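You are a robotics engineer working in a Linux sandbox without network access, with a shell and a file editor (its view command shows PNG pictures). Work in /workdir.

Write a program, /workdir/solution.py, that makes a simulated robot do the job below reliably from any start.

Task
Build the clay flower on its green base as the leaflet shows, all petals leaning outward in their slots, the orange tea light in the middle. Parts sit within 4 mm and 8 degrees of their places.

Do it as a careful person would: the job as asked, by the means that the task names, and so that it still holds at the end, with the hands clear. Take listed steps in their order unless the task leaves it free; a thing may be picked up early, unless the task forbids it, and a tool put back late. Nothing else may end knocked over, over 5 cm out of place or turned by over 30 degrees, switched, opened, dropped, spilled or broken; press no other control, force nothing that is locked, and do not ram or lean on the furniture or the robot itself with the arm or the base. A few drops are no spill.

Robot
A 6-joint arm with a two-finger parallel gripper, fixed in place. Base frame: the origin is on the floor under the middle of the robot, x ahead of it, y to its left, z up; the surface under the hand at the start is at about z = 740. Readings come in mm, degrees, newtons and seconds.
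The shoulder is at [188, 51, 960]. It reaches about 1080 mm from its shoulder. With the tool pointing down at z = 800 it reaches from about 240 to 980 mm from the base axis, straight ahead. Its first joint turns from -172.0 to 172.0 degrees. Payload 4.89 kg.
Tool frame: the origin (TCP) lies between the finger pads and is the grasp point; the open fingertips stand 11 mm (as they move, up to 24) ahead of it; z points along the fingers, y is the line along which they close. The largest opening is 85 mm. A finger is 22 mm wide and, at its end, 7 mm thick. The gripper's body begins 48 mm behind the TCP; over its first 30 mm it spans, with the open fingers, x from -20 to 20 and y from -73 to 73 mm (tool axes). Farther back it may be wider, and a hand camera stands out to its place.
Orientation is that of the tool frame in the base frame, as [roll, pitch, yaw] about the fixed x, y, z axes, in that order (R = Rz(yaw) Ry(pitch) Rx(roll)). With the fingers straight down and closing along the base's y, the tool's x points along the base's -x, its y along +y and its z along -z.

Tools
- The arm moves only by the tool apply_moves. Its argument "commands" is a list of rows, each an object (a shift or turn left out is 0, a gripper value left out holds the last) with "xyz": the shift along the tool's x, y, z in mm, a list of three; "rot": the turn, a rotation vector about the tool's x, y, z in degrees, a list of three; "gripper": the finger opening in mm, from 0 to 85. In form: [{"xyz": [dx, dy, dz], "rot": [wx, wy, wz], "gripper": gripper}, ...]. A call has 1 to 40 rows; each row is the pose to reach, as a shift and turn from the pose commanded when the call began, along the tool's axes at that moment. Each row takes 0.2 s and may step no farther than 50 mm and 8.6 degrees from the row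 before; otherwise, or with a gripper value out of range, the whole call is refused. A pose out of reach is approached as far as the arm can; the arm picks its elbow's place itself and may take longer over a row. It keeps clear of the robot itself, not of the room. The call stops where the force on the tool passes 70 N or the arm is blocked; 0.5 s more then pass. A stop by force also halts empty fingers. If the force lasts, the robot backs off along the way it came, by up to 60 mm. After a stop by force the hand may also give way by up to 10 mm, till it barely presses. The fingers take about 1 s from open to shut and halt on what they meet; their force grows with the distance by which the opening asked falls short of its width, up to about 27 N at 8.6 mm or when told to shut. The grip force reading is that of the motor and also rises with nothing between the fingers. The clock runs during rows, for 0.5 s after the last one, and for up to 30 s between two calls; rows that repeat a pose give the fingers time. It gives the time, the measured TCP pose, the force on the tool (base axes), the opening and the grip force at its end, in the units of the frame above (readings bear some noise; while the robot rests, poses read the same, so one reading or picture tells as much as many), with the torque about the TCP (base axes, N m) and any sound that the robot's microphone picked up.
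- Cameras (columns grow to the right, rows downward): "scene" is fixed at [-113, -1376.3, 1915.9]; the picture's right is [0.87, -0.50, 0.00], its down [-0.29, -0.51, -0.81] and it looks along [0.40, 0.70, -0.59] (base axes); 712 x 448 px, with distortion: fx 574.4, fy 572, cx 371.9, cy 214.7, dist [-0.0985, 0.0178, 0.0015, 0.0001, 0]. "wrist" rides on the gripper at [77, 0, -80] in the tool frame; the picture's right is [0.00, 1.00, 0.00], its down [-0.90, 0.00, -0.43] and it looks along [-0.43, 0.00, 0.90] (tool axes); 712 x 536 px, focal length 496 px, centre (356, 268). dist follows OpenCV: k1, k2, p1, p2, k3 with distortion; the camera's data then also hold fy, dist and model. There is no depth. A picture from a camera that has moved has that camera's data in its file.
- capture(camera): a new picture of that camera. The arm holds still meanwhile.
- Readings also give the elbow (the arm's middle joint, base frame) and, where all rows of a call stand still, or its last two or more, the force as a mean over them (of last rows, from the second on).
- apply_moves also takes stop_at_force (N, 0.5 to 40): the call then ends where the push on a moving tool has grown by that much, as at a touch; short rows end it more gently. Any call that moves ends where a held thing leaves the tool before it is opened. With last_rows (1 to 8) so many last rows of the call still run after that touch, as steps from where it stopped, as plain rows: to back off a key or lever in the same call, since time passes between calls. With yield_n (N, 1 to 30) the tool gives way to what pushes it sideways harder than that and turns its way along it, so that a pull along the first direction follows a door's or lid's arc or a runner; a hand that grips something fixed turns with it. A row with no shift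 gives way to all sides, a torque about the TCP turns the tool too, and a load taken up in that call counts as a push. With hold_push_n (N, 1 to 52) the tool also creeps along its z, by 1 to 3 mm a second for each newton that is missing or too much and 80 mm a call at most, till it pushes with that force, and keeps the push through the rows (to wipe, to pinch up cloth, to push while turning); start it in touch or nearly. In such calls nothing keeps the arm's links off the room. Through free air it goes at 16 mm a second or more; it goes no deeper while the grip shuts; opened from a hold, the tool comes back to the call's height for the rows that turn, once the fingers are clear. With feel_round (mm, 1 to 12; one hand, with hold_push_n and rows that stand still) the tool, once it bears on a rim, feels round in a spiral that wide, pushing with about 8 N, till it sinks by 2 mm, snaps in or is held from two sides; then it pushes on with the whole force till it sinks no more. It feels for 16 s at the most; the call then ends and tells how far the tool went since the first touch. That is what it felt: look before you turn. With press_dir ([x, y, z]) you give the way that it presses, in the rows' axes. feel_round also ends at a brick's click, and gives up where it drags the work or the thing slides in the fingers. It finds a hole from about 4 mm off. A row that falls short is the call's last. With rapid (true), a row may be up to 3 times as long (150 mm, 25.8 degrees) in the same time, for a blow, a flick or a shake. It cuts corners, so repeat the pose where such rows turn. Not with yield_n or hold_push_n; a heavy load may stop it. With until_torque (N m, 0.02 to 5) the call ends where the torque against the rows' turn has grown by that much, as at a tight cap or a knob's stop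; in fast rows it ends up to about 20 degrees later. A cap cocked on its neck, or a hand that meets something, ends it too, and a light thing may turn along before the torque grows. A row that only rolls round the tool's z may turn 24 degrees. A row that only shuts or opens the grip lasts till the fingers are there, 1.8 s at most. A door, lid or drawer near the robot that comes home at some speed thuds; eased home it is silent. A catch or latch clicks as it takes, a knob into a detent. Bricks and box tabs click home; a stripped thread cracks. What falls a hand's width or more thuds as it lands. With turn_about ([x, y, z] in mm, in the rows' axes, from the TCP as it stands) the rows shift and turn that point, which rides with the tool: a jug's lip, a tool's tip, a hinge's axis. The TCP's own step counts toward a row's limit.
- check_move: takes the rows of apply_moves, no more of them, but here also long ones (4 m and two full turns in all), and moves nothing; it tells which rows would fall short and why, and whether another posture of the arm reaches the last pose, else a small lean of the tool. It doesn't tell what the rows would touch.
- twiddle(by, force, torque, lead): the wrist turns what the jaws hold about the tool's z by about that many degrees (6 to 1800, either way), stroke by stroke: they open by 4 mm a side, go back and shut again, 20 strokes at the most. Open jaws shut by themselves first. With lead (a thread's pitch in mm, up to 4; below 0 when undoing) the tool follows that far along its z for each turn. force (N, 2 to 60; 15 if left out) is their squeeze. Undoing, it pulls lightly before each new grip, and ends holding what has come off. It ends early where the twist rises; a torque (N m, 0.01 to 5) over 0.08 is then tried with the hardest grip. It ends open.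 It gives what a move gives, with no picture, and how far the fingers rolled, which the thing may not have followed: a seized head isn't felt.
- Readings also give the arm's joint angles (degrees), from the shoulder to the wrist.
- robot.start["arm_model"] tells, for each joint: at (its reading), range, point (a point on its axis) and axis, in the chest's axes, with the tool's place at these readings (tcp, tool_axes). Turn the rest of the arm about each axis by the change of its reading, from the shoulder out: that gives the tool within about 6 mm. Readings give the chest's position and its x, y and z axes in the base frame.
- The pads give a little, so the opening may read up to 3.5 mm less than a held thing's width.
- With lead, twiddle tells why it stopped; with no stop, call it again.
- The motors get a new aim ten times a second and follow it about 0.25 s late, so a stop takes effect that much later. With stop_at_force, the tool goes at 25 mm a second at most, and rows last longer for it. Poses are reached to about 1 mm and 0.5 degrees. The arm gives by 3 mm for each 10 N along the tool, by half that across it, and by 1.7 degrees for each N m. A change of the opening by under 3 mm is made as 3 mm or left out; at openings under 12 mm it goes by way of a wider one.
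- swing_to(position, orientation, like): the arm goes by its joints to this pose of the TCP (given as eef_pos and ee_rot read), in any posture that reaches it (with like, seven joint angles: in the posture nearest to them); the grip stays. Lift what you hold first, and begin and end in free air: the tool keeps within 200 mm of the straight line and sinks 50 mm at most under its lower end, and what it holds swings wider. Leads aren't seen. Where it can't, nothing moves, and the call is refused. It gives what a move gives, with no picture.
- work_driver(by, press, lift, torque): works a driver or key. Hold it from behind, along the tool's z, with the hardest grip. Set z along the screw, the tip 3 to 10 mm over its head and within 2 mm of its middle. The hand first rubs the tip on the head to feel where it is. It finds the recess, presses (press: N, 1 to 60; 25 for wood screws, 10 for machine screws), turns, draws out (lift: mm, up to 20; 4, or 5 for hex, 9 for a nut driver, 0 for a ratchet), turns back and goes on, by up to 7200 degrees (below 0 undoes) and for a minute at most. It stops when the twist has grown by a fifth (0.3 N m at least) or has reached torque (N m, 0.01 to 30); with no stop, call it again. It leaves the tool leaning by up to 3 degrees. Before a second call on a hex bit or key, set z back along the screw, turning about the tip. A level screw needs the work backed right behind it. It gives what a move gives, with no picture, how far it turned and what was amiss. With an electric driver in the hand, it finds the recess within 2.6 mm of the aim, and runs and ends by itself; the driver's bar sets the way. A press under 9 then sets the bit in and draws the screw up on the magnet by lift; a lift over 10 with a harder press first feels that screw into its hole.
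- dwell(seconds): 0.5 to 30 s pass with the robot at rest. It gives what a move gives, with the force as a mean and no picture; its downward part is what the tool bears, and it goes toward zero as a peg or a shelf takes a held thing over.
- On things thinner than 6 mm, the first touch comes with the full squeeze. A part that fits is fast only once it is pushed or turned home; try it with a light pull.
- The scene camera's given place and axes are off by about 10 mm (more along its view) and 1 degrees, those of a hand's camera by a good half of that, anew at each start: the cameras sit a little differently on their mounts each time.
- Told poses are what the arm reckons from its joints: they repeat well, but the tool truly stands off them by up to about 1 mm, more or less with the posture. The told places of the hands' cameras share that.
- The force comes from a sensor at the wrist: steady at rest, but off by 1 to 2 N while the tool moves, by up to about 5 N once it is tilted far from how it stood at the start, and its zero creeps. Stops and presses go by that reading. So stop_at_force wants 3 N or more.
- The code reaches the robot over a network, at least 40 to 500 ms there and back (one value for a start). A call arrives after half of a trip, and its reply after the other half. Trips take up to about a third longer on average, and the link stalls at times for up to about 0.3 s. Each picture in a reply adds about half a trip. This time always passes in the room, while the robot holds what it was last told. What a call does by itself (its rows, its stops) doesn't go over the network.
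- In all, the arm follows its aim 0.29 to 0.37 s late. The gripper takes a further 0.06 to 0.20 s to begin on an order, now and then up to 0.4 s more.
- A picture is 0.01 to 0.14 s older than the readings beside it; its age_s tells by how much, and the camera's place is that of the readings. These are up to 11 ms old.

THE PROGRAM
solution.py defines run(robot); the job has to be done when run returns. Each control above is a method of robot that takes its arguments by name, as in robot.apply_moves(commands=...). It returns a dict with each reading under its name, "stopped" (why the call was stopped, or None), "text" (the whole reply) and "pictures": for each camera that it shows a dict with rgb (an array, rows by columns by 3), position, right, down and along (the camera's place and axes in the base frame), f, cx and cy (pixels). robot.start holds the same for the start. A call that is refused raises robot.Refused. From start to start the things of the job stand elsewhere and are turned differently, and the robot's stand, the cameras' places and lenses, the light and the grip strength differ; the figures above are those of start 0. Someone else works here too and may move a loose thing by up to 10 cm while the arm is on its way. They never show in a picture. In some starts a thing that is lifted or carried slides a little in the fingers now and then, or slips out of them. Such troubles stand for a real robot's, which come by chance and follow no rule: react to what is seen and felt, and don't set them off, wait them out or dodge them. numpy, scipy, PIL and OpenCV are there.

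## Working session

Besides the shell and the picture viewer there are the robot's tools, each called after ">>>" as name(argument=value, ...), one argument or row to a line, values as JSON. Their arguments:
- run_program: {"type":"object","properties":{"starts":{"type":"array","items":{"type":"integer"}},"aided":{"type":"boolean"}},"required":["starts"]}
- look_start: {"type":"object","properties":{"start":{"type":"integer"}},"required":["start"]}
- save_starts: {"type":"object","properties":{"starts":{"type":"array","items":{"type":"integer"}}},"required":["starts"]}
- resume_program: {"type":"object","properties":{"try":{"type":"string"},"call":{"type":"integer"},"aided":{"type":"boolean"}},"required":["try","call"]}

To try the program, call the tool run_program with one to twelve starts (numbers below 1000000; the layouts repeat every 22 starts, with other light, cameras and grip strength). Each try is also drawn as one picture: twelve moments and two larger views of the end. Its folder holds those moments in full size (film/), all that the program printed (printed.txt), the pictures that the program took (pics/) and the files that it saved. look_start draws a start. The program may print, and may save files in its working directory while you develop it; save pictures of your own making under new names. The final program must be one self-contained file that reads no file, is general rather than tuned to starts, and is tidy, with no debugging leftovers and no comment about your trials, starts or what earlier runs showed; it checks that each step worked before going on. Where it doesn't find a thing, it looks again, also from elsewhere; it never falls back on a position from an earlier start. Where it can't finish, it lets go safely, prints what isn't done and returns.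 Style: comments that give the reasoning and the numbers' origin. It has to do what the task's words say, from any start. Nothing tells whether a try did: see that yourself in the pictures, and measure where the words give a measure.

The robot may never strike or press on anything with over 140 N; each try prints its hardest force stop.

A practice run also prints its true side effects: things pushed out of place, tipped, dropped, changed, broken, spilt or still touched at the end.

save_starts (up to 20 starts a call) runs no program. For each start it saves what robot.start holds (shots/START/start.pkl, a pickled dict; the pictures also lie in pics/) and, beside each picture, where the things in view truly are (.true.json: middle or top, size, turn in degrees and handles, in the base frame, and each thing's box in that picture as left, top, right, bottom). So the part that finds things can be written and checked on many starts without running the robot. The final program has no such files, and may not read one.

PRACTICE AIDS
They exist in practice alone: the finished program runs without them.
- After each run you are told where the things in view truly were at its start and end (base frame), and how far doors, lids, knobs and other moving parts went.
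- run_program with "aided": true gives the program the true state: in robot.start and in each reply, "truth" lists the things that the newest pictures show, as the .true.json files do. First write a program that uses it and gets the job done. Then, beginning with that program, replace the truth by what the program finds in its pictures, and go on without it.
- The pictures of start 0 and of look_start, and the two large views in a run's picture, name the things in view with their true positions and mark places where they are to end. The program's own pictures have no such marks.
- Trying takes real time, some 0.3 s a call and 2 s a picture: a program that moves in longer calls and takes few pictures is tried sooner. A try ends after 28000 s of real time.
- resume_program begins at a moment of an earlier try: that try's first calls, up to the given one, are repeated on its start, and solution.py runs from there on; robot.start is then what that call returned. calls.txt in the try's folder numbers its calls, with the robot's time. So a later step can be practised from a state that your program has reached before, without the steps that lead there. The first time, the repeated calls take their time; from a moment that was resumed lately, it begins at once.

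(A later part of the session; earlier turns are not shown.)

View /workdir/tmp/a.png

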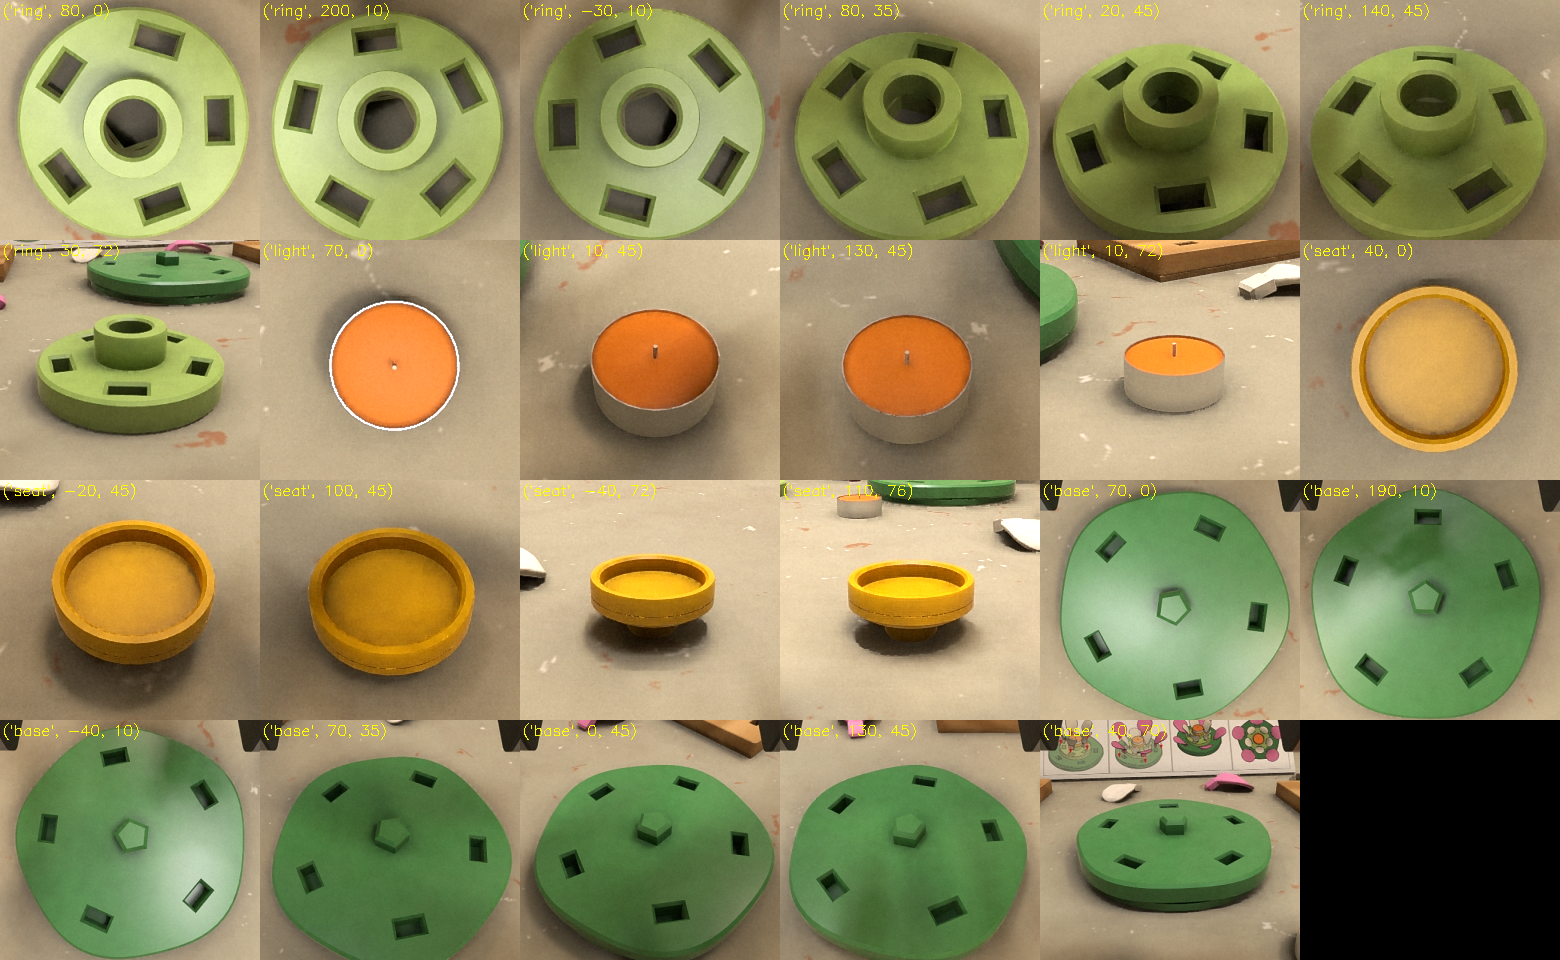

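View /workdir/tmp/b.png

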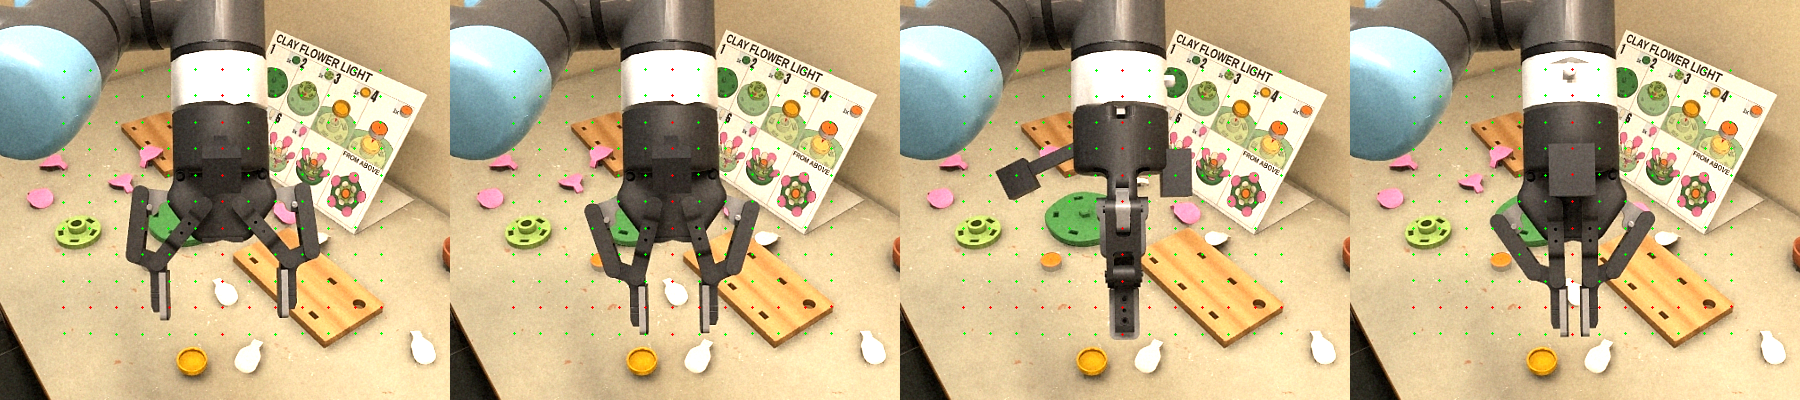

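```bash
cd /workdir; cat > dev/calib_tex.py <<'E'
import pickle,cv2,numpy as np,sys
from scipy.spatial.transform import Rotation as Rot
from scipy.optimize import least_squares
def cam(p): return np.array(p['position']),Rot.from_matrix(np.array([p['right'],p['down'],p['along']]).T).as_matrix()
def ortho(p,C,R,x0,y0,n,s,z=740):
    K=np.array([[p['f'],0,p['cx']],[0,p['f'],p['cy']],[0,0,1]])
    H=K@R.T@np.array([[s,0,x0-C[0]],[0,s,y0-C[1]],[0,0,z-C[2]]])
    g=p['rgb'].astype(np.float32)
    w=cv2.warpPerspective(g,H,(n,n),flags=cv2.WARP_INVERSE_MAP|cv2.INTER_LINEAR)
    m=np.ones(g.shape[:2],np.uint8); m[360:]=0; m[:3]=0;m[:,:3]=0;m[:,-3:]=0
    m=cv2.warpPerspective(m,H,(n,n),flags=cv2.WARP_INVERSE_MAP|cv2.INTER_NEAREST)
    yy,xx=np.mgrid[:n,:n]; d=np.sqrt((x0+s*xx-C[0])**2+(y0+s*yy-C[1])**2+(z-C[2])**2)
    m&=(d<400)&((H[2,0]*xx+H[2,1]*yy+H[2,2])>0)
    return w,m,H
def run(L,per_view=False):
    x=np.zeros(7); N=len(L); pv=np.zeros((N,6))
    def cams(x,pv):
        out=[]
        for l,d in zip(L,pv):
            C,R=cam(l['pic']); out.append((C+R@x[:3]+d[:3],Rot.from_rotvec(d[3:],degrees=True).as_matrix()@R@Rot.from_rotvec(x[3:6],degrees=True).as_matrix()))
        return out
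    cs=np.array([cam(l['pic'])[0] for l in L]); lo=cs.min(0)[:2]-200; s=0.5; n=int((np.ptp(cs[:,:2],axis=0).max()+400)/s)
    for it,sr in enumerate([30,10,5]):
        O=[]
        for l,(C,R) in zip(L,cams(x,pv*0)):
            w,m,H=ortho(l['pic'],C,R,lo[0],lo[1],n,s)
            g=np.log(w.sum(2)+10); ch=np.log((w[...,0]+5)/(w[...,1]+5)); 
            med=np.median(ch[m>0]); bad=(np.abs(cv2.blur(ch,(15,15))-med)>0.12)|(m==0)
            f=cv2.GaussianBlur(g,(0,0),1.2)-cv2.GaussianBlur(g,(0,0),5)
            bad|=np.abs(cv2.GaussianBlur(g,(0,0),5)-cv2.GaussianBlur(g,(0,0),15))>0.07
            ok=cv2.erode((~bad).astype(np.uint8),np.ones((41,41)))
            O.append((f,ok,H))
        M=[]
        for i in range(N):
            pts=cv2.goodFeaturesToTrack(O[i][0],40,0.1,20,mask=O[i][1],blockSize=7)
            if pts is None: continue
            for u,v in pts[:,0].astype(int):
                if min(u,v)<50 or max(u,v)>n-50: continue
                t=O[i][0][v-14:v+15,u-14:u+15]
                for j in range(N):
                    if j==i or not O[j][1][v,u]: continue
                    r=cv2.matchTemplate(O[j][0][v-14-sr:v+15+sr,u-14-sr:u+15+sr],t,cv2.TM_CCOEFF_NORMED)
                    _,mx,_,(a,b)=cv2.minMaxLoc(r)
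                    if mx<0.8 or min(a,b)<1 or max(a,b)>=2*sr: continue
                    da=.5*(r[b,a-1]-r[b,a+1])/(r[b,a-1]-2*mx+r[b,a+1]); db=.5*(r[b-1,a]-r[b+1,a])/(r[b-1,a]-2*mx+r[b+1,a])
                    p1=O[i][2]@[u,v,1]; p2=O[j][2]@[u+a+da-sr,v+b+db-sr,1]
                    M.append((i,j,*(p1[:2]/p1[2]),*(p2[:2]/p2[2])))
        M=np.array(M); I=M[:,0].astype(int); J=M[:,1].astype(int)
        def res(x,pv,z=740):
            cs=cams(x,pv); C=np.array([c[0] for c in cs]); R=np.array([c[1] for c in cs])
            def hit(I,uv):
                d=np.einsum('nij,nj->ni',R[I],np.c_[(uv-[356,268])/(495.8+x[6]),np.ones(len(I))])
                return (C[I]+d*((z-C[I,2])/d[:,2])[:,None])[:,:2]
            return (hit(I,M[:,2:4])-hit(J,M[:,4:6])).ravel()
        r=least_squares(lambda y:res(np.r_[y,0],pv*0),x[:6],loss='soft_l1',f_scale=.5); x=np.r_[r.x,0]
        print(it,len(M),x.round(2),'med',np.median(np.abs(r.fun)).round(3))
    r=least_squares(lambda y:res(y[:7],pv*0,740+y[7]),np.r_[x,0],loss='soft_l1',f_scale=.5); print('free f,z',r.x.round(2),np.median(np.abs(r.fun)).round(3))
    r=least_squares(lambda y:np.r_[res(np.r_[y[:6],0],y[6:].reshape(-1,6))/0.15,(y[6:].reshape(-1,6)/[.3,.3,.3,.05,.05,.05]).ravel()],np.r_[x[:6],pv.ravel()],loss='soft_l1')
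    x=np.r_[r.x[:6],0]; pv=r.x[6:].reshape(-1,6); print('perview',x.round(2),np.median(np.abs(res(x,pv))).round(3),pv.std(0).round(2),np.abs(pv).max(0).round(2))
    r=least_squares(lambda y:np.r_[res(y[:7],y[8:].reshape(-1,6),740+y[7])/0.15,(y[8:].reshape(-1,6)/[.3,.3,.3,.05,.05,.05]).ravel()],np.r_[x,0,pv.ravel()],loss='soft_l1');print('perview free',r.x[:8].round(2))
    return x,cams(x,pv),cams(x,pv*0)
if __name__=='__main__':
    for name,L in [('s0',pickle.load(open('runs/005_start0/log.pkl','rb'))[:-2]+pickle.load(open('runs/004_start0/log.pkl','rb'))[5:]),('s4',pickle.load(open('runs/006_start4/log.pkl','rb'))[8:])]:
        x,c,c0=run(L)
        for l,k,k0 in zip(L,c,c0): l['cam']=k; l['cam0']=k0
        pickle.dump(L,open(f'tmp/{name}.pkl','wb'))
        l=L[3]; C,R=cam(l['pic']); Rt=Rot.from_euler('xyz',l['rot'],degrees=True).as_matrix(); print(Rt.T@(C-l['pos']),(Rt.T@R).round(4))
E
time python3 dev/calib_tex.py
```

```text
0 504 [ 0.38 -3.18 -1.6  -0.35  0.25 -0.14  0.  ] med 0.223
1 523 [ 0.39 -3.23 -1.6  -0.36  0.25 -0.14  0.  ] med 0.217
2 522 [ 0.41 -3.22 -1.61 -0.36  0.24 -0.14  0.  ] med 0.217
free f,z [ 0.4  -3.33 -1.11 -0.35  0.24 -0.14 -0.93 -0.18] 0.206
perview [ 0.66 -3.32 -1.65 -0.4   0.2  -0.12  0.  ] 0.042 [0.14 0.19 0.18 0.04 0.02 0.03] [0.3  0.58 0.36 0.16 0.07 0.07]
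perview free [ 0.67 -3.62 -1.13 -0.41  0.19 -0.11 -0.62 -0.45]
[ 7.71051290e+01  4.98293768e-02 -7.95754774e+01] [[-1.000e-03 -9.018e-01 -4.322e-01]
 [ 1.000e+00  4.000e-04 -3.000e-03]
 [ 2.800e-03 -4.322e-01  9.018e-01]]
0 255 [-0.21  2.03 -0.1   0.43  0.17 -0.26  0.  ] med 0.193
1 263 [-0.29  2.   -0.14  0.42  0.19 -0.25  0.  ] med 0.17
2 257 [-0.28  2.02 -0.12  0.43  0.18 -0.25  0.  ] med 0.17
free f,z [-0.35  1.91  0.11  0.46  0.19 -0.25 -0.29 -0.31] 0.14
perview [-0.23  2.27 -0.15  0.53  0.18 -0.31  0.  ] 0.048 [0.15 0.15 0.15 0.03 0.02 0.03] [0.34 0.41 0.41 0.11 0.09 0.06]
perview free [-0.25  2.14  0.13  0.53  0.18 -0.31 -0.37 -0.19]
[ 77.11457043   0.23088761 -79.96861708] [[-9.000e-04 -9.029e-01 -4.299e-01]
 [ 1.000e+00 -1.000e-03 -2.000e-04]
 [-3.000e-04 -4.299e-01  9.029e-01]]
real	1m21.912s
user	1m22.849s
sys	0m6.027s
```

```bash
cd /workdir; cat > dev/fitpetal.py <<'E'
import pickle,cv2,numpy as np,sys
from scipy.spatial.transform import Rotation as Rot
from scipy.optimize import least_squares
from scipy.interpolate import CubicSpline, PchipInterpolator
from scipy.ndimage import map_coordinates
S=np.array([0,.08,.17,.28,.4,.52,.64,.75,.84,.91,.96,1.])
def loft(rings):
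    rings=np.asarray(rings); n,m=rings.shape[:2]
    V=np.vstack([rings.reshape(-1,3),rings[0].mean(0),rings[-1].mean(0)])
    F=[]
    for i in range(n-1):
        for j in range(m):
            a,b=i*m+j,i*m+(j+1)%m; F+=[(a,b,b+m),(a,b+m,a+m)]
    for j in range(m): F+=[(n*m,(j+1)%m,j),(n*m+1,(n-1)*m+j,(n-1)*m+(j+1)%m)]
    return V,np.array(F)
ACROSS=np.array([-1,-.975,-.88,-.6,-.3,0,.3,.6,.88,.975,1]); 
def blade_rings(T):
    # T rows: y,z,halfwidth,cup,thick,edge thick
    t=np.gradient(T[:,:2],axis=0) if T.shape[1]<7 else np.c_[np.sin(T[:,6]),np.cos(T[:,6])]
    t/=np.linalg.norm(t,axis=1)[:,None]; out=[]
    for (y,z,w,cup,th,te),(ty,tz) in zip(T[:,:6],t):
        r=min(te/2,w*.4)
        v=np.r_[np.array([-1,-.7,-.35,0,.35,.7,1])*(w-r)]
        x=np.r_[-w,-w+.3*r,v,w-.3*r,w]; h=np.r_[0,.7*te,te+(th-te)*(1-(v/(w-r))**2),.7*te,0]/2
        mid=-cup*(x/w)**2
        X=np.r_[x,x[-2:0:-1]]; O=np.r_[mid-h,(mid+h)[-2:0:-1]]
        out.append(np.c_[X,y+O*tz,z-O*ty])
    return np.array(out)
def table(p):
    y0,z0,Ln,a0,a1,a2,a3=p[5:12]; w=p[12:24]; cupk=p[24:28]; th=p[28:31]; te=p[31:34]
    s=np.linspace(0,1,101); ang=np.radians(CubicSpline([0,.33,.67,1],[a0,a1,a2,a3])(s))
    y=y0+np.r_[0,np.cumsum(np.sin((ang[1:]+ang[:-1])/2))]*Ln/100; z=z0+np.r_[0,np.cumsum(np.cos((ang[1:]+ang[:-1])/2))]*Ln/100
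    cup=CubicSpline([0,.33,.67,1],cupk)(S)*w**2/100
    return np.c_[np.interp(S,s,y),np.interp(S,s,z),w,cup,CubicSpline([0,.5,1],th)(S),CubicSpline([0,.5,1],te)(S),np.interp(S,s,ang)]
def verts(p):
    a,b,h,c,c2=p[:5]
    rect=lambda a,b,z:[(-a,-b,z),(a,-b,z),(a,b,z),(-a,b,z)]
    r1=np.array([rect(a-c,b-c,0),rect(a,b,c),rect(a,b,h-c2),rect(a-c2,b-c2,h)])
    r2=blade_rings(table(p))
    return np.vstack([r1.reshape(-1,3),r1[0].mean(0),r1[-1].mean(0),r2.reshape(-1,3),r2[0].mean(0),r2[-1].mean(0)]),r1,r2
def mesh(p):
    V,r1,r2=verts(p); F=np.vstack([loft(r1)[1],loft(r2)[1]+18])
    d={}
    for k,f in enumerate(F):
        for i in range(3): d.setdefault(tuple(sorted((f[i],f[(i+1)%3]))),[]).append(k)
    return V,F,np.array([k+tuple(v) for k,v in d.items()])
def proj(X,cam):
    C,R=cam; q=(X-C)@R; return q[:,:2]/q[:,2:]*495.8+[356,268]
def sil(uv,F,E,step=3):
    a=uv[F[:,1]]-uv[F[:,0]]; b=uv[F[:,2]]-uv[F[:,0]]; fr=a[:,0]*b[:,1]-a[:,1]*b[:,0]>0
    m=np.zeros((536*2,712*2),np.uint8); P=np.round((uv*2+.5)*16).astype(np.int32)
    for f in F[fr]: cv2.fillConvexPoly(m,P[f],1,8,4)
    e=E[fr[E[:,2]]!=fr[E[:,3]]]; ln=np.linalg.norm(uv[e[:,1]]-uv[e[:,0]],axis=1); k=np.maximum(1,np.round(ln/step)).astype(int)
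    I=np.repeat(e[:,0],k); J=np.repeat(e[:,1],k); t=np.concatenate([(np.arange(n)+.5)/n for n in k]); wt=np.repeat(ln/k/step,k)
    p=uv[I]*(1-t[:,None])+uv[J]*t[:,None]; d=uv[J]-uv[I]; n=np.c_[d[:,1],-d[:,0]]/np.linalg.norm(d,axis=1)[:,None]
    at=lambda q:map_coordinates(m,(q*2+.5).T[::-1],order=0)
    o,i=at(p+n*1.0),at(p-n*1.0); n[o>0]*=-1; keep=o!=i
    return I[keep],J[keep],t[keep],p[keep],n[keep],wt[keep]
def feat(rgb,kind):
    f=rgb.astype(np.float32); t=np.median(f[:350].reshape(-1,3)[::7],axis=0); f=f/t
    return (f[...,0]+f[...,2])/2-f[...,1] if kind=='large' else f[...,2]-.55*f[...,0]
def measure(Fi,p,n,rng):
    s=np.arange(-rng-1,rng+1.01,.5); tg=np.c_[-n[:,1],n[:,0]]
    prof=sum(map_coordinates(Fi,(p[:,None]+n[:,None]*s[None,:,None]+tg[:,None]*o).transpose(2,0,1)[::-1],order=1,mode='nearest') for o in(-1,0,1))/3
    g=(prof[:,:-2]-prof[:,2:]); g=(g[:,:-2]+2*g[:,1:-1]+g[:,2:])/4; s=s[2:-2]
    k=np.clip(np.argmax(g*np.exp(-.5*(s/rng)**2),1),1,len(s)-2); r=np.arange(len(p)); 
    for _ in range(2): k=np.clip(k+(g[r,k+1]>g[r,k])-1*(g[r,k-1]>g[r,k]),1,len(s)-2)
    a,b,c=g[r,k-1],g[r,k],g[r,k+1]
    return s[k]+.5*np.clip(.5*(a-c)/np.minimum(a-2*b+c,-1e-9),-1,1),b
if __name__=='__main__':
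    kind=sys.argv[1]
    L=pickle.load(open('tmp/s0.pkl','rb'))
    if kind=='large':
        c,yaw,tilt,size=(477,87,743),141,51,(52,47,53)
        p0=np.r_[7.5,3.5,15,1,.5, 0,14.5,58,25,42,57,70, 7,8,12,18.5,24,26,26,24.5,21.5,17,12,5, .7,.7,.7,.7, 5,4,3,4,3,2.5]
    else:
        c,yaw,tilt,size=(402,-276,744),64,72,(36,26,61)
        p0=np.r_[7,3.5,15,1,.5, 0,14.5,51,8,20,32,44, 6,6.5,9,13,16.5,18,18,17,15,12,8.5,4, .9,.9,.9,.9, 5,4,3,4,3,2.5]
    views=[]
    for l in L:
        u=proj(np.array([c],float),l['cam'])[0]
        if np.hypot(*(u-[356,215]))<45 and np.linalg.norm(l['cam'][0]-c)<220: views.append(l); l['F']=feat(l['pic']['rgb'],kind)
    print(len(views))
    R0=Rot.from_euler('ZX',[yaw,-tilt],degrees=True).as_matrix(); t0=np.array(c)-R0@[0,size[1]/2-3.5,size[2]/2]
    x=np.r_[p0,t0,yaw,-tilt,0,np.zeros(2*len(views))]; x0=x.copy(); n=len(p0)
    sig=np.r_[1,1,1.5,.5,.3, 1,.7,4,8,8,8,8, [3]*12,[.4]*4,[1]*6,3,3,3,3,3,3,[.5]*(2*len(views))]
    def world(x): return verts(x[:n])[0]@Rot.from_euler('ZXY',x[n+3:n+6],degrees=True).as_matrix().T+x[n:n+3]
    _,F,E=mesh(p0)
    for rng in [14,12,10,8,6,4,3,2.5,2,2,2]:
        X=world(x); M=[]
        for k,l in enumerate(views):
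            I,J,t,p,nn,wt=sil(proj(X,l['cam'])+x[n+6+2*k:n+8+2*k],F,E); d,st=measure(l['F'],p,nn,rng)
            M.append((I,J,t[:,None],p+nn*d[:,None],nn,np.sqrt(wt)*np.clip(st/np.median(st)*1.5,0,1)))
        def res(x):
            X=world(x); r=[]
            for k,(l,(I,J,t,q,nn,w)) in enumerate(zip(views,M)):
                uv=proj(X,l['cam'])+x[n+6+2*k:n+8+2*k]; r.append(((uv[I]*(1-t)+uv[J]*t-q)*nn).sum(1)*w)
            return np.r_[np.concatenate(r),(x-x0)/sig*1.5]
        r=least_squares(res,x,loss='cauchy',f_scale=max(.5,rng/4),max_nfev=8); x=r.x
        print(rng,np.median(np.abs(r.fun)).round(3),np.percentile(np.abs(r.fun),90).round(2))
    np.set_printoptions(suppress=True,linewidth=150)
    print(x[:n+6].round(2)); print(table(x[:n]).round(2)); V=verts(x[:n])[0]; print('size',np.ptp(V,axis=0),'lowest tab, blade',world(x)[:18,2].min(),world(x)[18:,2].min(),world(x)[:,2].max())
    pickle.dump(x[:n+6],open(f'tmp/fit_{kind}.pkl','wb'))
    ims=[]; X=world(x)
    for k,l in enumerate(views):
        im=cv2.resize(cv2.convertScaleAbs(l['pic']['rgb'][:,:,::-1].copy(),alpha=1.3)[95:335,226:486],None,fx=1.5,fy=1.5,interpolation=cv2.INTER_CUBIC)
        p=sil(proj(X,l['cam'])+x[n+6+2*k:n+8+2*k],F,E,5)[3]
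        for u in p: cv2.circle(im,tuple(np.round((u-[226,95]+.5)*1.5-.5).astype(int)),0,(255,255,0) if kind=='large' else (255,0,0),-1)
        ims.append(im)
    while len(ims)%4: ims.append(ims[0]*0)
    cv2.imwrite(f'tmp/{kind}.png',np.vstack([np.hstack(ims[i:i+4]) for i in range(0,12,4)]))
E
(python3 dev/fitpetal.py large > tmp/l.txt 2>&1 &  python3 dev/fitpetal.py small; wait; cat tmp/l.txt)
```

```text
11
14 0.697 2.99
12 0.432 1.55
10 0.444 1.52
8 0.42 1.44
6 0.362 1.23
4 0.33 1.12
3 0.275 1.02
2.5 0.254 0.9
2 0.22 0.84
2 0.192 0.63
2 0.196 0.6
[   8.03    0.08   15.08   -0.11    0.49    0.05   12.06   53.65   16.24   21.77   27.74   65.86    8.22    7.16    9.75   13.82   17.33   18.04
   17.91   17.91   16.62   13.66    9.87    3.1     0.27    1.09    0.84    0.91    4.34    2.72    0.33   -0.05    0.51   -0.04  429.35 -290.11
  747.5    63.57  -72.02   -0.38]
[[ 0.05 12.06  8.22  0.19  4.34 -0.05  0.28]
 [ 1.37 16.14  7.16  0.33  4.13  0.11  0.34]
 [ 3.04 20.67  9.75  0.87  3.87  0.26  0.37]
 [ 5.2  26.16 13.82  2.05  3.52  0.4   0.38]
 [ 7.59 32.14 17.33  3.26  3.1   0.48  0.38]
 [10.03 38.1  18.04  3.24  2.63  0.51  0.4 ]
 [12.68 43.96 17.91  2.78  2.12  0.46  0.46]
 [15.57 49.1  17.91  2.47  1.62  0.37  0.57]
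 [18.46 52.96 16.62  2.06  1.18  0.25  0.72]
 [21.15 55.58 13.66  1.46  0.81  0.14  0.88]
 [23.33 57.14  9.87  0.82  0.55  0.04  1.02]
 [25.22 58.15  3.1   0.09  0.33 -0.04  1.15]]
size [36.08667059 27.32201664 58.41007643] lowest tab, blade 747.3014059550884 741.3449501579369 753.6369890802131
13
14 0.845 2.93
12 0.339 1.05
10 0.325 0.98
8 0.357 1.06
6 0.313 1.0
4 0.304 0.97
3 0.291 0.96
2.5 0.282 0.97
2 0.263 0.96
2 0.266 0.98
2 0.264 0.97
[  8.1    3.99  16.61   2.3    0.47  -3.96  13.9   62.83  22.18  41.58  57.78  83.36   8.24   7.8   13.61  22.11  26.12  25.99  26.11  25.43  22.32
  18.02  13.02   5.7    0.33   0.36   0.3    0.55   4.14  -0.77   1.88  -0.05   0.32   0.85 498.13 113.52 740.83 141.09 -51.15  -0.13]
[[-3.96 13.9   8.24  0.23  4.14 -0.05  0.39]
 [-1.82 18.45  7.8   0.23  2.85 -0.    0.49]
 [ 1.07 23.31 13.61  0.71  1.62  0.06  0.58]
 [ 5.17 28.87 22.11  1.83  0.46  0.14  0.68]
 [10.22 34.47 26.12  2.35 -0.39  0.23  0.78]
 [15.77 39.56 25.99  2.1  -0.81  0.34  0.88]
 [21.8  44.09 26.11  2.02 -0.79  0.45  0.98]
 [27.74 47.62 25.43  2.03 -0.39  0.57  1.09]
 [32.88 49.95 22.32  1.81  0.21  0.66  1.2 ]
 [37.06 51.33 18.02  1.38  0.85  0.74  1.3 ]
 [40.12 52.04 13.02  0.83  1.39  0.8   1.38]
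 [42.6  52.42  5.7   0.18  1.88  0.85  1.45]]
size [52.24830889 48.58477894 53.3579157 ] lowest tab, blade 739.1568149485009 739.8621750209409 756.9610514288312
```

View /workdir/tmp/large.png

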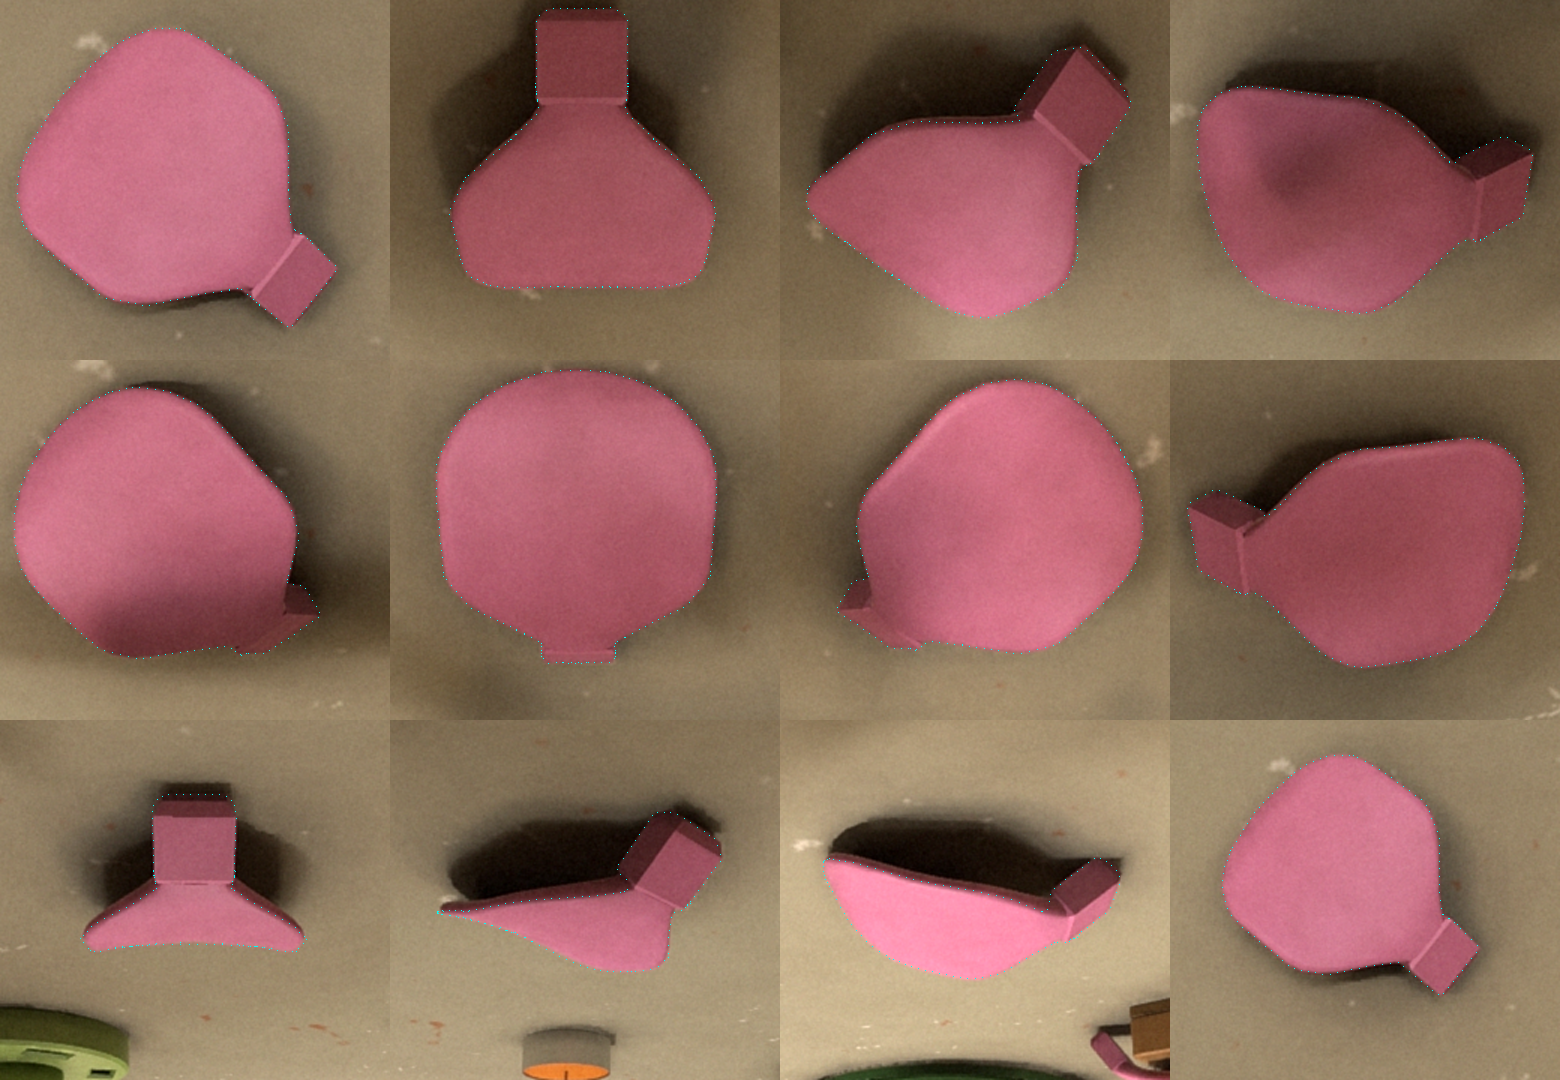

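```bash
cd /workdir; python3 - <<'E'
s=open('dev/fitpetal.py').read()
s=s.replace("return (f[...,0]+f[...,2])/2-f[...,1] if kind=='large' else f[...,2]-.55*f[...,0]",
"return ((f[...,0]+f[...,2])/2-f[...,1])/(f.mean(2)+.06) if kind=='large' else (f[...,2]-f[...,0]+.04)/(f.mean(2)+.1)+.22*np.log(f.mean(2)+.25)")
s=s.replace("return np.r_[np.concatenate(r),(x-x0)/sig*1.5]","return np.r_[np.concatenate(r),(x-x0)/sig*1.5,np.repeat([X[:18,2].min()-740,X[18:,2].min()-740],20)]")
s=s.replace("p0=np.r_[7.5,3.5,15,1,.5, 0,14.5,58,25,42,57,70, 7,8,12,18.5,24,26,26,24.5,21.5,17,12,5, .7,.7,.7,.7, 5,4,3,4,3,2.5]","p0=np.r_[8,4,16.5,1.5,.5, 0,15,60,25,42,57,70, 8,9,14,22,26,26,26,25.4,22.3,18,13,5.7, .35,.35,.35,.35, 5,4,3,4,3,2.5]")
s=s.replace("p0=np.r_[7,3.5,15,1,.5, 0,14.5,51,8,20,32,44, 6,6.5,9,13,16.5,18,18,17,15,12,8.5,4, .9,.9,.9,.9, 5,4,3,4,3,2.5]","p0=np.r_[8,4,16.5,1.5,.5, 0,15,51,8,20,32,44, 7.5,7.5,10,14,17.3,18,18,18,16.6,13.6,9.8,4, .7,.7,.7,.7, 5,4,3,4,3,2.5]")
s=s.replace("sig=np.r_[1,1,1.5,.5,.3,","sig=np.r_[.3,.2,1.5,.5,.3,").replace("[14,12,10,8,6,4,3,2.5,2,2,2]","[10,8,6,5,4,3,2.5,2,2,2]")
s=s.replace("    def world(x)","    import os\n    if len(sys.argv)>2: x[n:n+6]=pickle.load(open(f'tmp/fit_{kind}.pkl','rb'))[n:n+6]\n    def world(x)")
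s=s.replace("    _,F,E=mesh(p0)\n","    _,F,E=mesh(p0); x[n+2]+=740-world(x)[:18,2].min()\n")
open('dev/fitpetal.py','w').write(s)
E
(python3 dev/fitpetal.py large 1 > tmp/l.txt 2>&1 &  python3 dev/fitpetal.py small 1 | tail -21; wait; tail -21 tmp/l.txt)
```

```text
3 0.194 0.61
2.5 0.185 0.59
2 0.178 0.58
2 0.176 0.58
2 0.181 0.58
[   8.05    4.07   18.19    2.25    0.88   -0.18   16.11   50.32    3.18   16.89   30.08   70.18    8.      8.96   11.25   14.82   17.72   18.14
   18.05   18.03   16.76   14.1    10.77    5.04    0.66    0.92    0.66    1.      4.99    4.02    3.62    6.09    4.88    3.24  430.53 -290.69
  743.15   64.97  -72.23    1.27]
[[-0.18 16.11  8.    0.42  4.99  6.09  0.06]
 [ 0.23 20.12  8.96  0.67  4.79  5.93  0.14]
 [ 1.03 24.57 11.25  1.17  4.59  5.73  0.21]
 [ 2.36 29.95 14.82  2.07  4.37  5.47  0.27]
 [ 4.14 35.72 17.72  2.75  4.16  5.16  0.33]
 [ 6.25 41.37 18.14  2.53  3.99  4.83  0.39]
 [ 8.82 46.83 18.05  2.19  3.85  4.47  0.49]
 [11.74 51.53 18.03  2.09  3.75  4.12  0.63]
 [14.69 54.96 16.76  1.94  3.69  3.81  0.8 ]
 [17.4  57.21 14.1   1.56  3.65  3.57  0.96]
 [19.55 58.51 10.77  1.03  3.63  3.39  1.1 ]
 [21.39 59.31  5.04  0.25  3.62  3.24  1.22]]
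size [36.28987626 26.07245323 61.01590395] lowest tab, blade 739.9098611179725 739.7742788865559 754.794582910821
4 0.309 1.04
3 0.3 1.03
2.5 0.293 1.04
2 0.293 1.03
2 0.292 1.02
2 0.292 1.02
[  8.24   4.02  17.15   2.79   0.5   -1.63  14.09  60.15  16.39  43.71  50.09  87.74   8.4    9.2   15.37  22.93  26.18  26.09  26.18  25.47  22.41
  18.1   13.16   6.16   0.5    0.77   0.54   0.45   5.01   3.94   2.77   6.4    3.66   1.67 498.27 113.72 741.48 141.46 -52.18   0.27]
[[-1.63 14.09  8.4   0.35  5.01  6.4   0.29]
 [ 0.2  18.53  9.2   0.54  4.85  5.91  0.48]
 [ 3.09 23.1  15.37  1.73  4.66  5.38  0.63]
 [ 7.3  28.2  22.93  4.06  4.42  4.78  0.74]
 [12.3  33.4  26.18  5.09  4.16  4.15  0.79]
 [17.47 38.44 26.09  4.53  3.89  3.57  0.81]
 [22.8  43.31 26.18  3.89  3.62  3.03  0.86]
 [27.96 47.44 25.47  3.16  3.37  2.57  0.95]
 [32.55 50.3  22.41  2.21  3.15  2.22  1.09]
 [36.41 51.97 18.1   1.4   2.99  1.97  1.25]
 [39.32 52.72 13.16  0.75  2.87  1.8   1.39]
 [41.71 52.99  6.16  0.17  2.77  1.67  1.53]]
size [52.36320037 46.59749316 54.37156386] lowest tab, blade 739.9872547353564 740.1231301445346 758.683223626778
```

View /workdir/tmp/small.png

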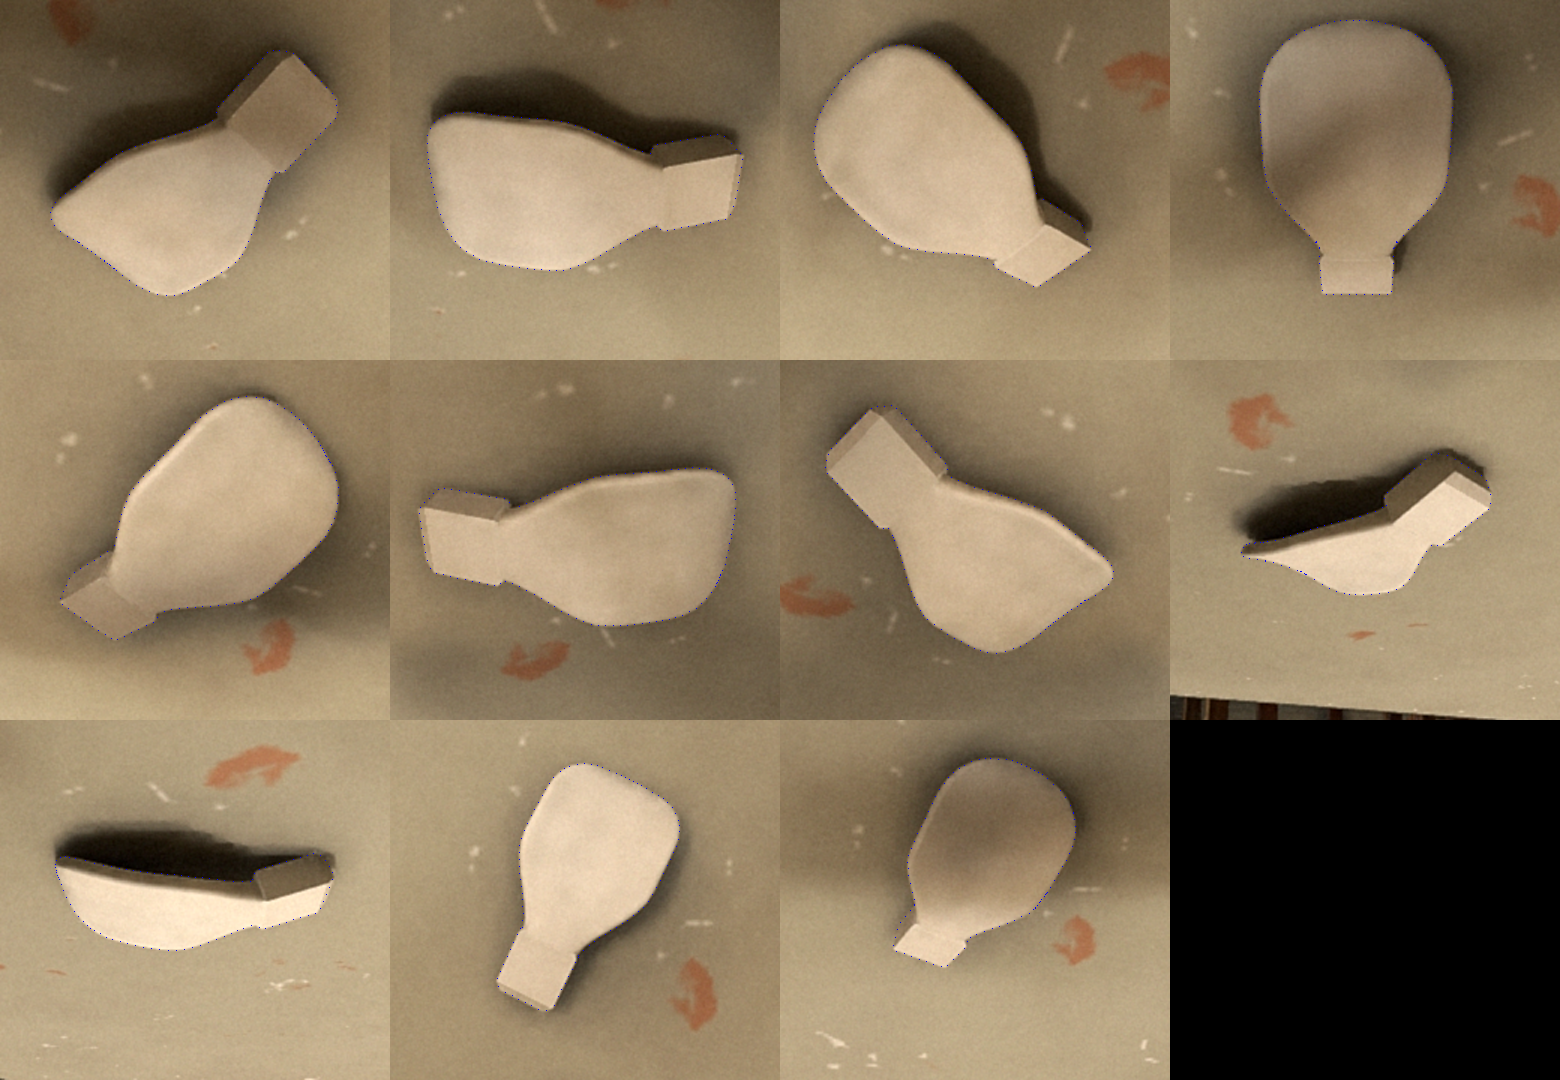

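```bash
cd /workdir; cat > dev/orth.py <<'E'
import pickle,cv2,numpy as np,sys
sys.path.insert(0,'dev')
from fitpetal import proj
L=pickle.load(open('tmp/s4.pkl','rb'))
def orth(l,c,yaw,z,half,s):
    g=np.arange(-half,half+1e-6,s); x,y=np.meshgrid(g,-g); a=np.radians(yaw)
    X=np.stack([c[0]+x*np.cos(a)-y*np.sin(a),c[1]+x*np.sin(a)+y*np.cos(a),x*0+z],-1)
    uv=proj(X.reshape(-1,3),l['cam']).reshape(len(g),len(g),2).astype(np.float32)
    return cv2.remap(l['pic']['rgb'][:,:,::-1].copy(),uv[...,0],uv[...,1],cv2.INTER_CUBIC)
if __name__=='__main__':
  ims=[]
  for name,c,yaw,half,s,rin,rout in [('base',(358,613),-45,85,.22,45,72),('ring',(155,537),154,50,.13,22,42)]:
    V=[l for l in L if l['tag'][0]==name and l['tag'][2]<60]
    best=[]
    for z in np.arange(752,766,.5):
        o=np.array([orth(l,c,yaw,z,half,.5)[...,1].astype(np.float32) for l in V]); G=np.array([np.hypot(*np.gradient(np.log(k+10))) for k in o])
        g=np.arange(-half,half+1e-6,.5); r=np.hypot(*np.meshgrid(g,g)); m=(r>rin)&(r<rout)
        best.append(((G.mean(0)[m]**3).mean(),z))
    z=max(best)[1]; print(name,z)
    im=np.mean([orth(l,c,yaw,z,half,s) for l in V],0).astype(np.uint8)
    for x in range(-80,81,10):
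        for y in range(-80,81,10): cv2.circle(im,(int(round((x+half)/s)),int(round((half-y)/s))),1,(0,0,255) if x*y==0 else (255,255,255),-1)
    ims.append(im[:768,:768])
  cv2.imwrite('tmp/a.png',np.hstack(ims))
E
python3 dev/orth.py
```

```text
base 761.0
ring 753.5
```

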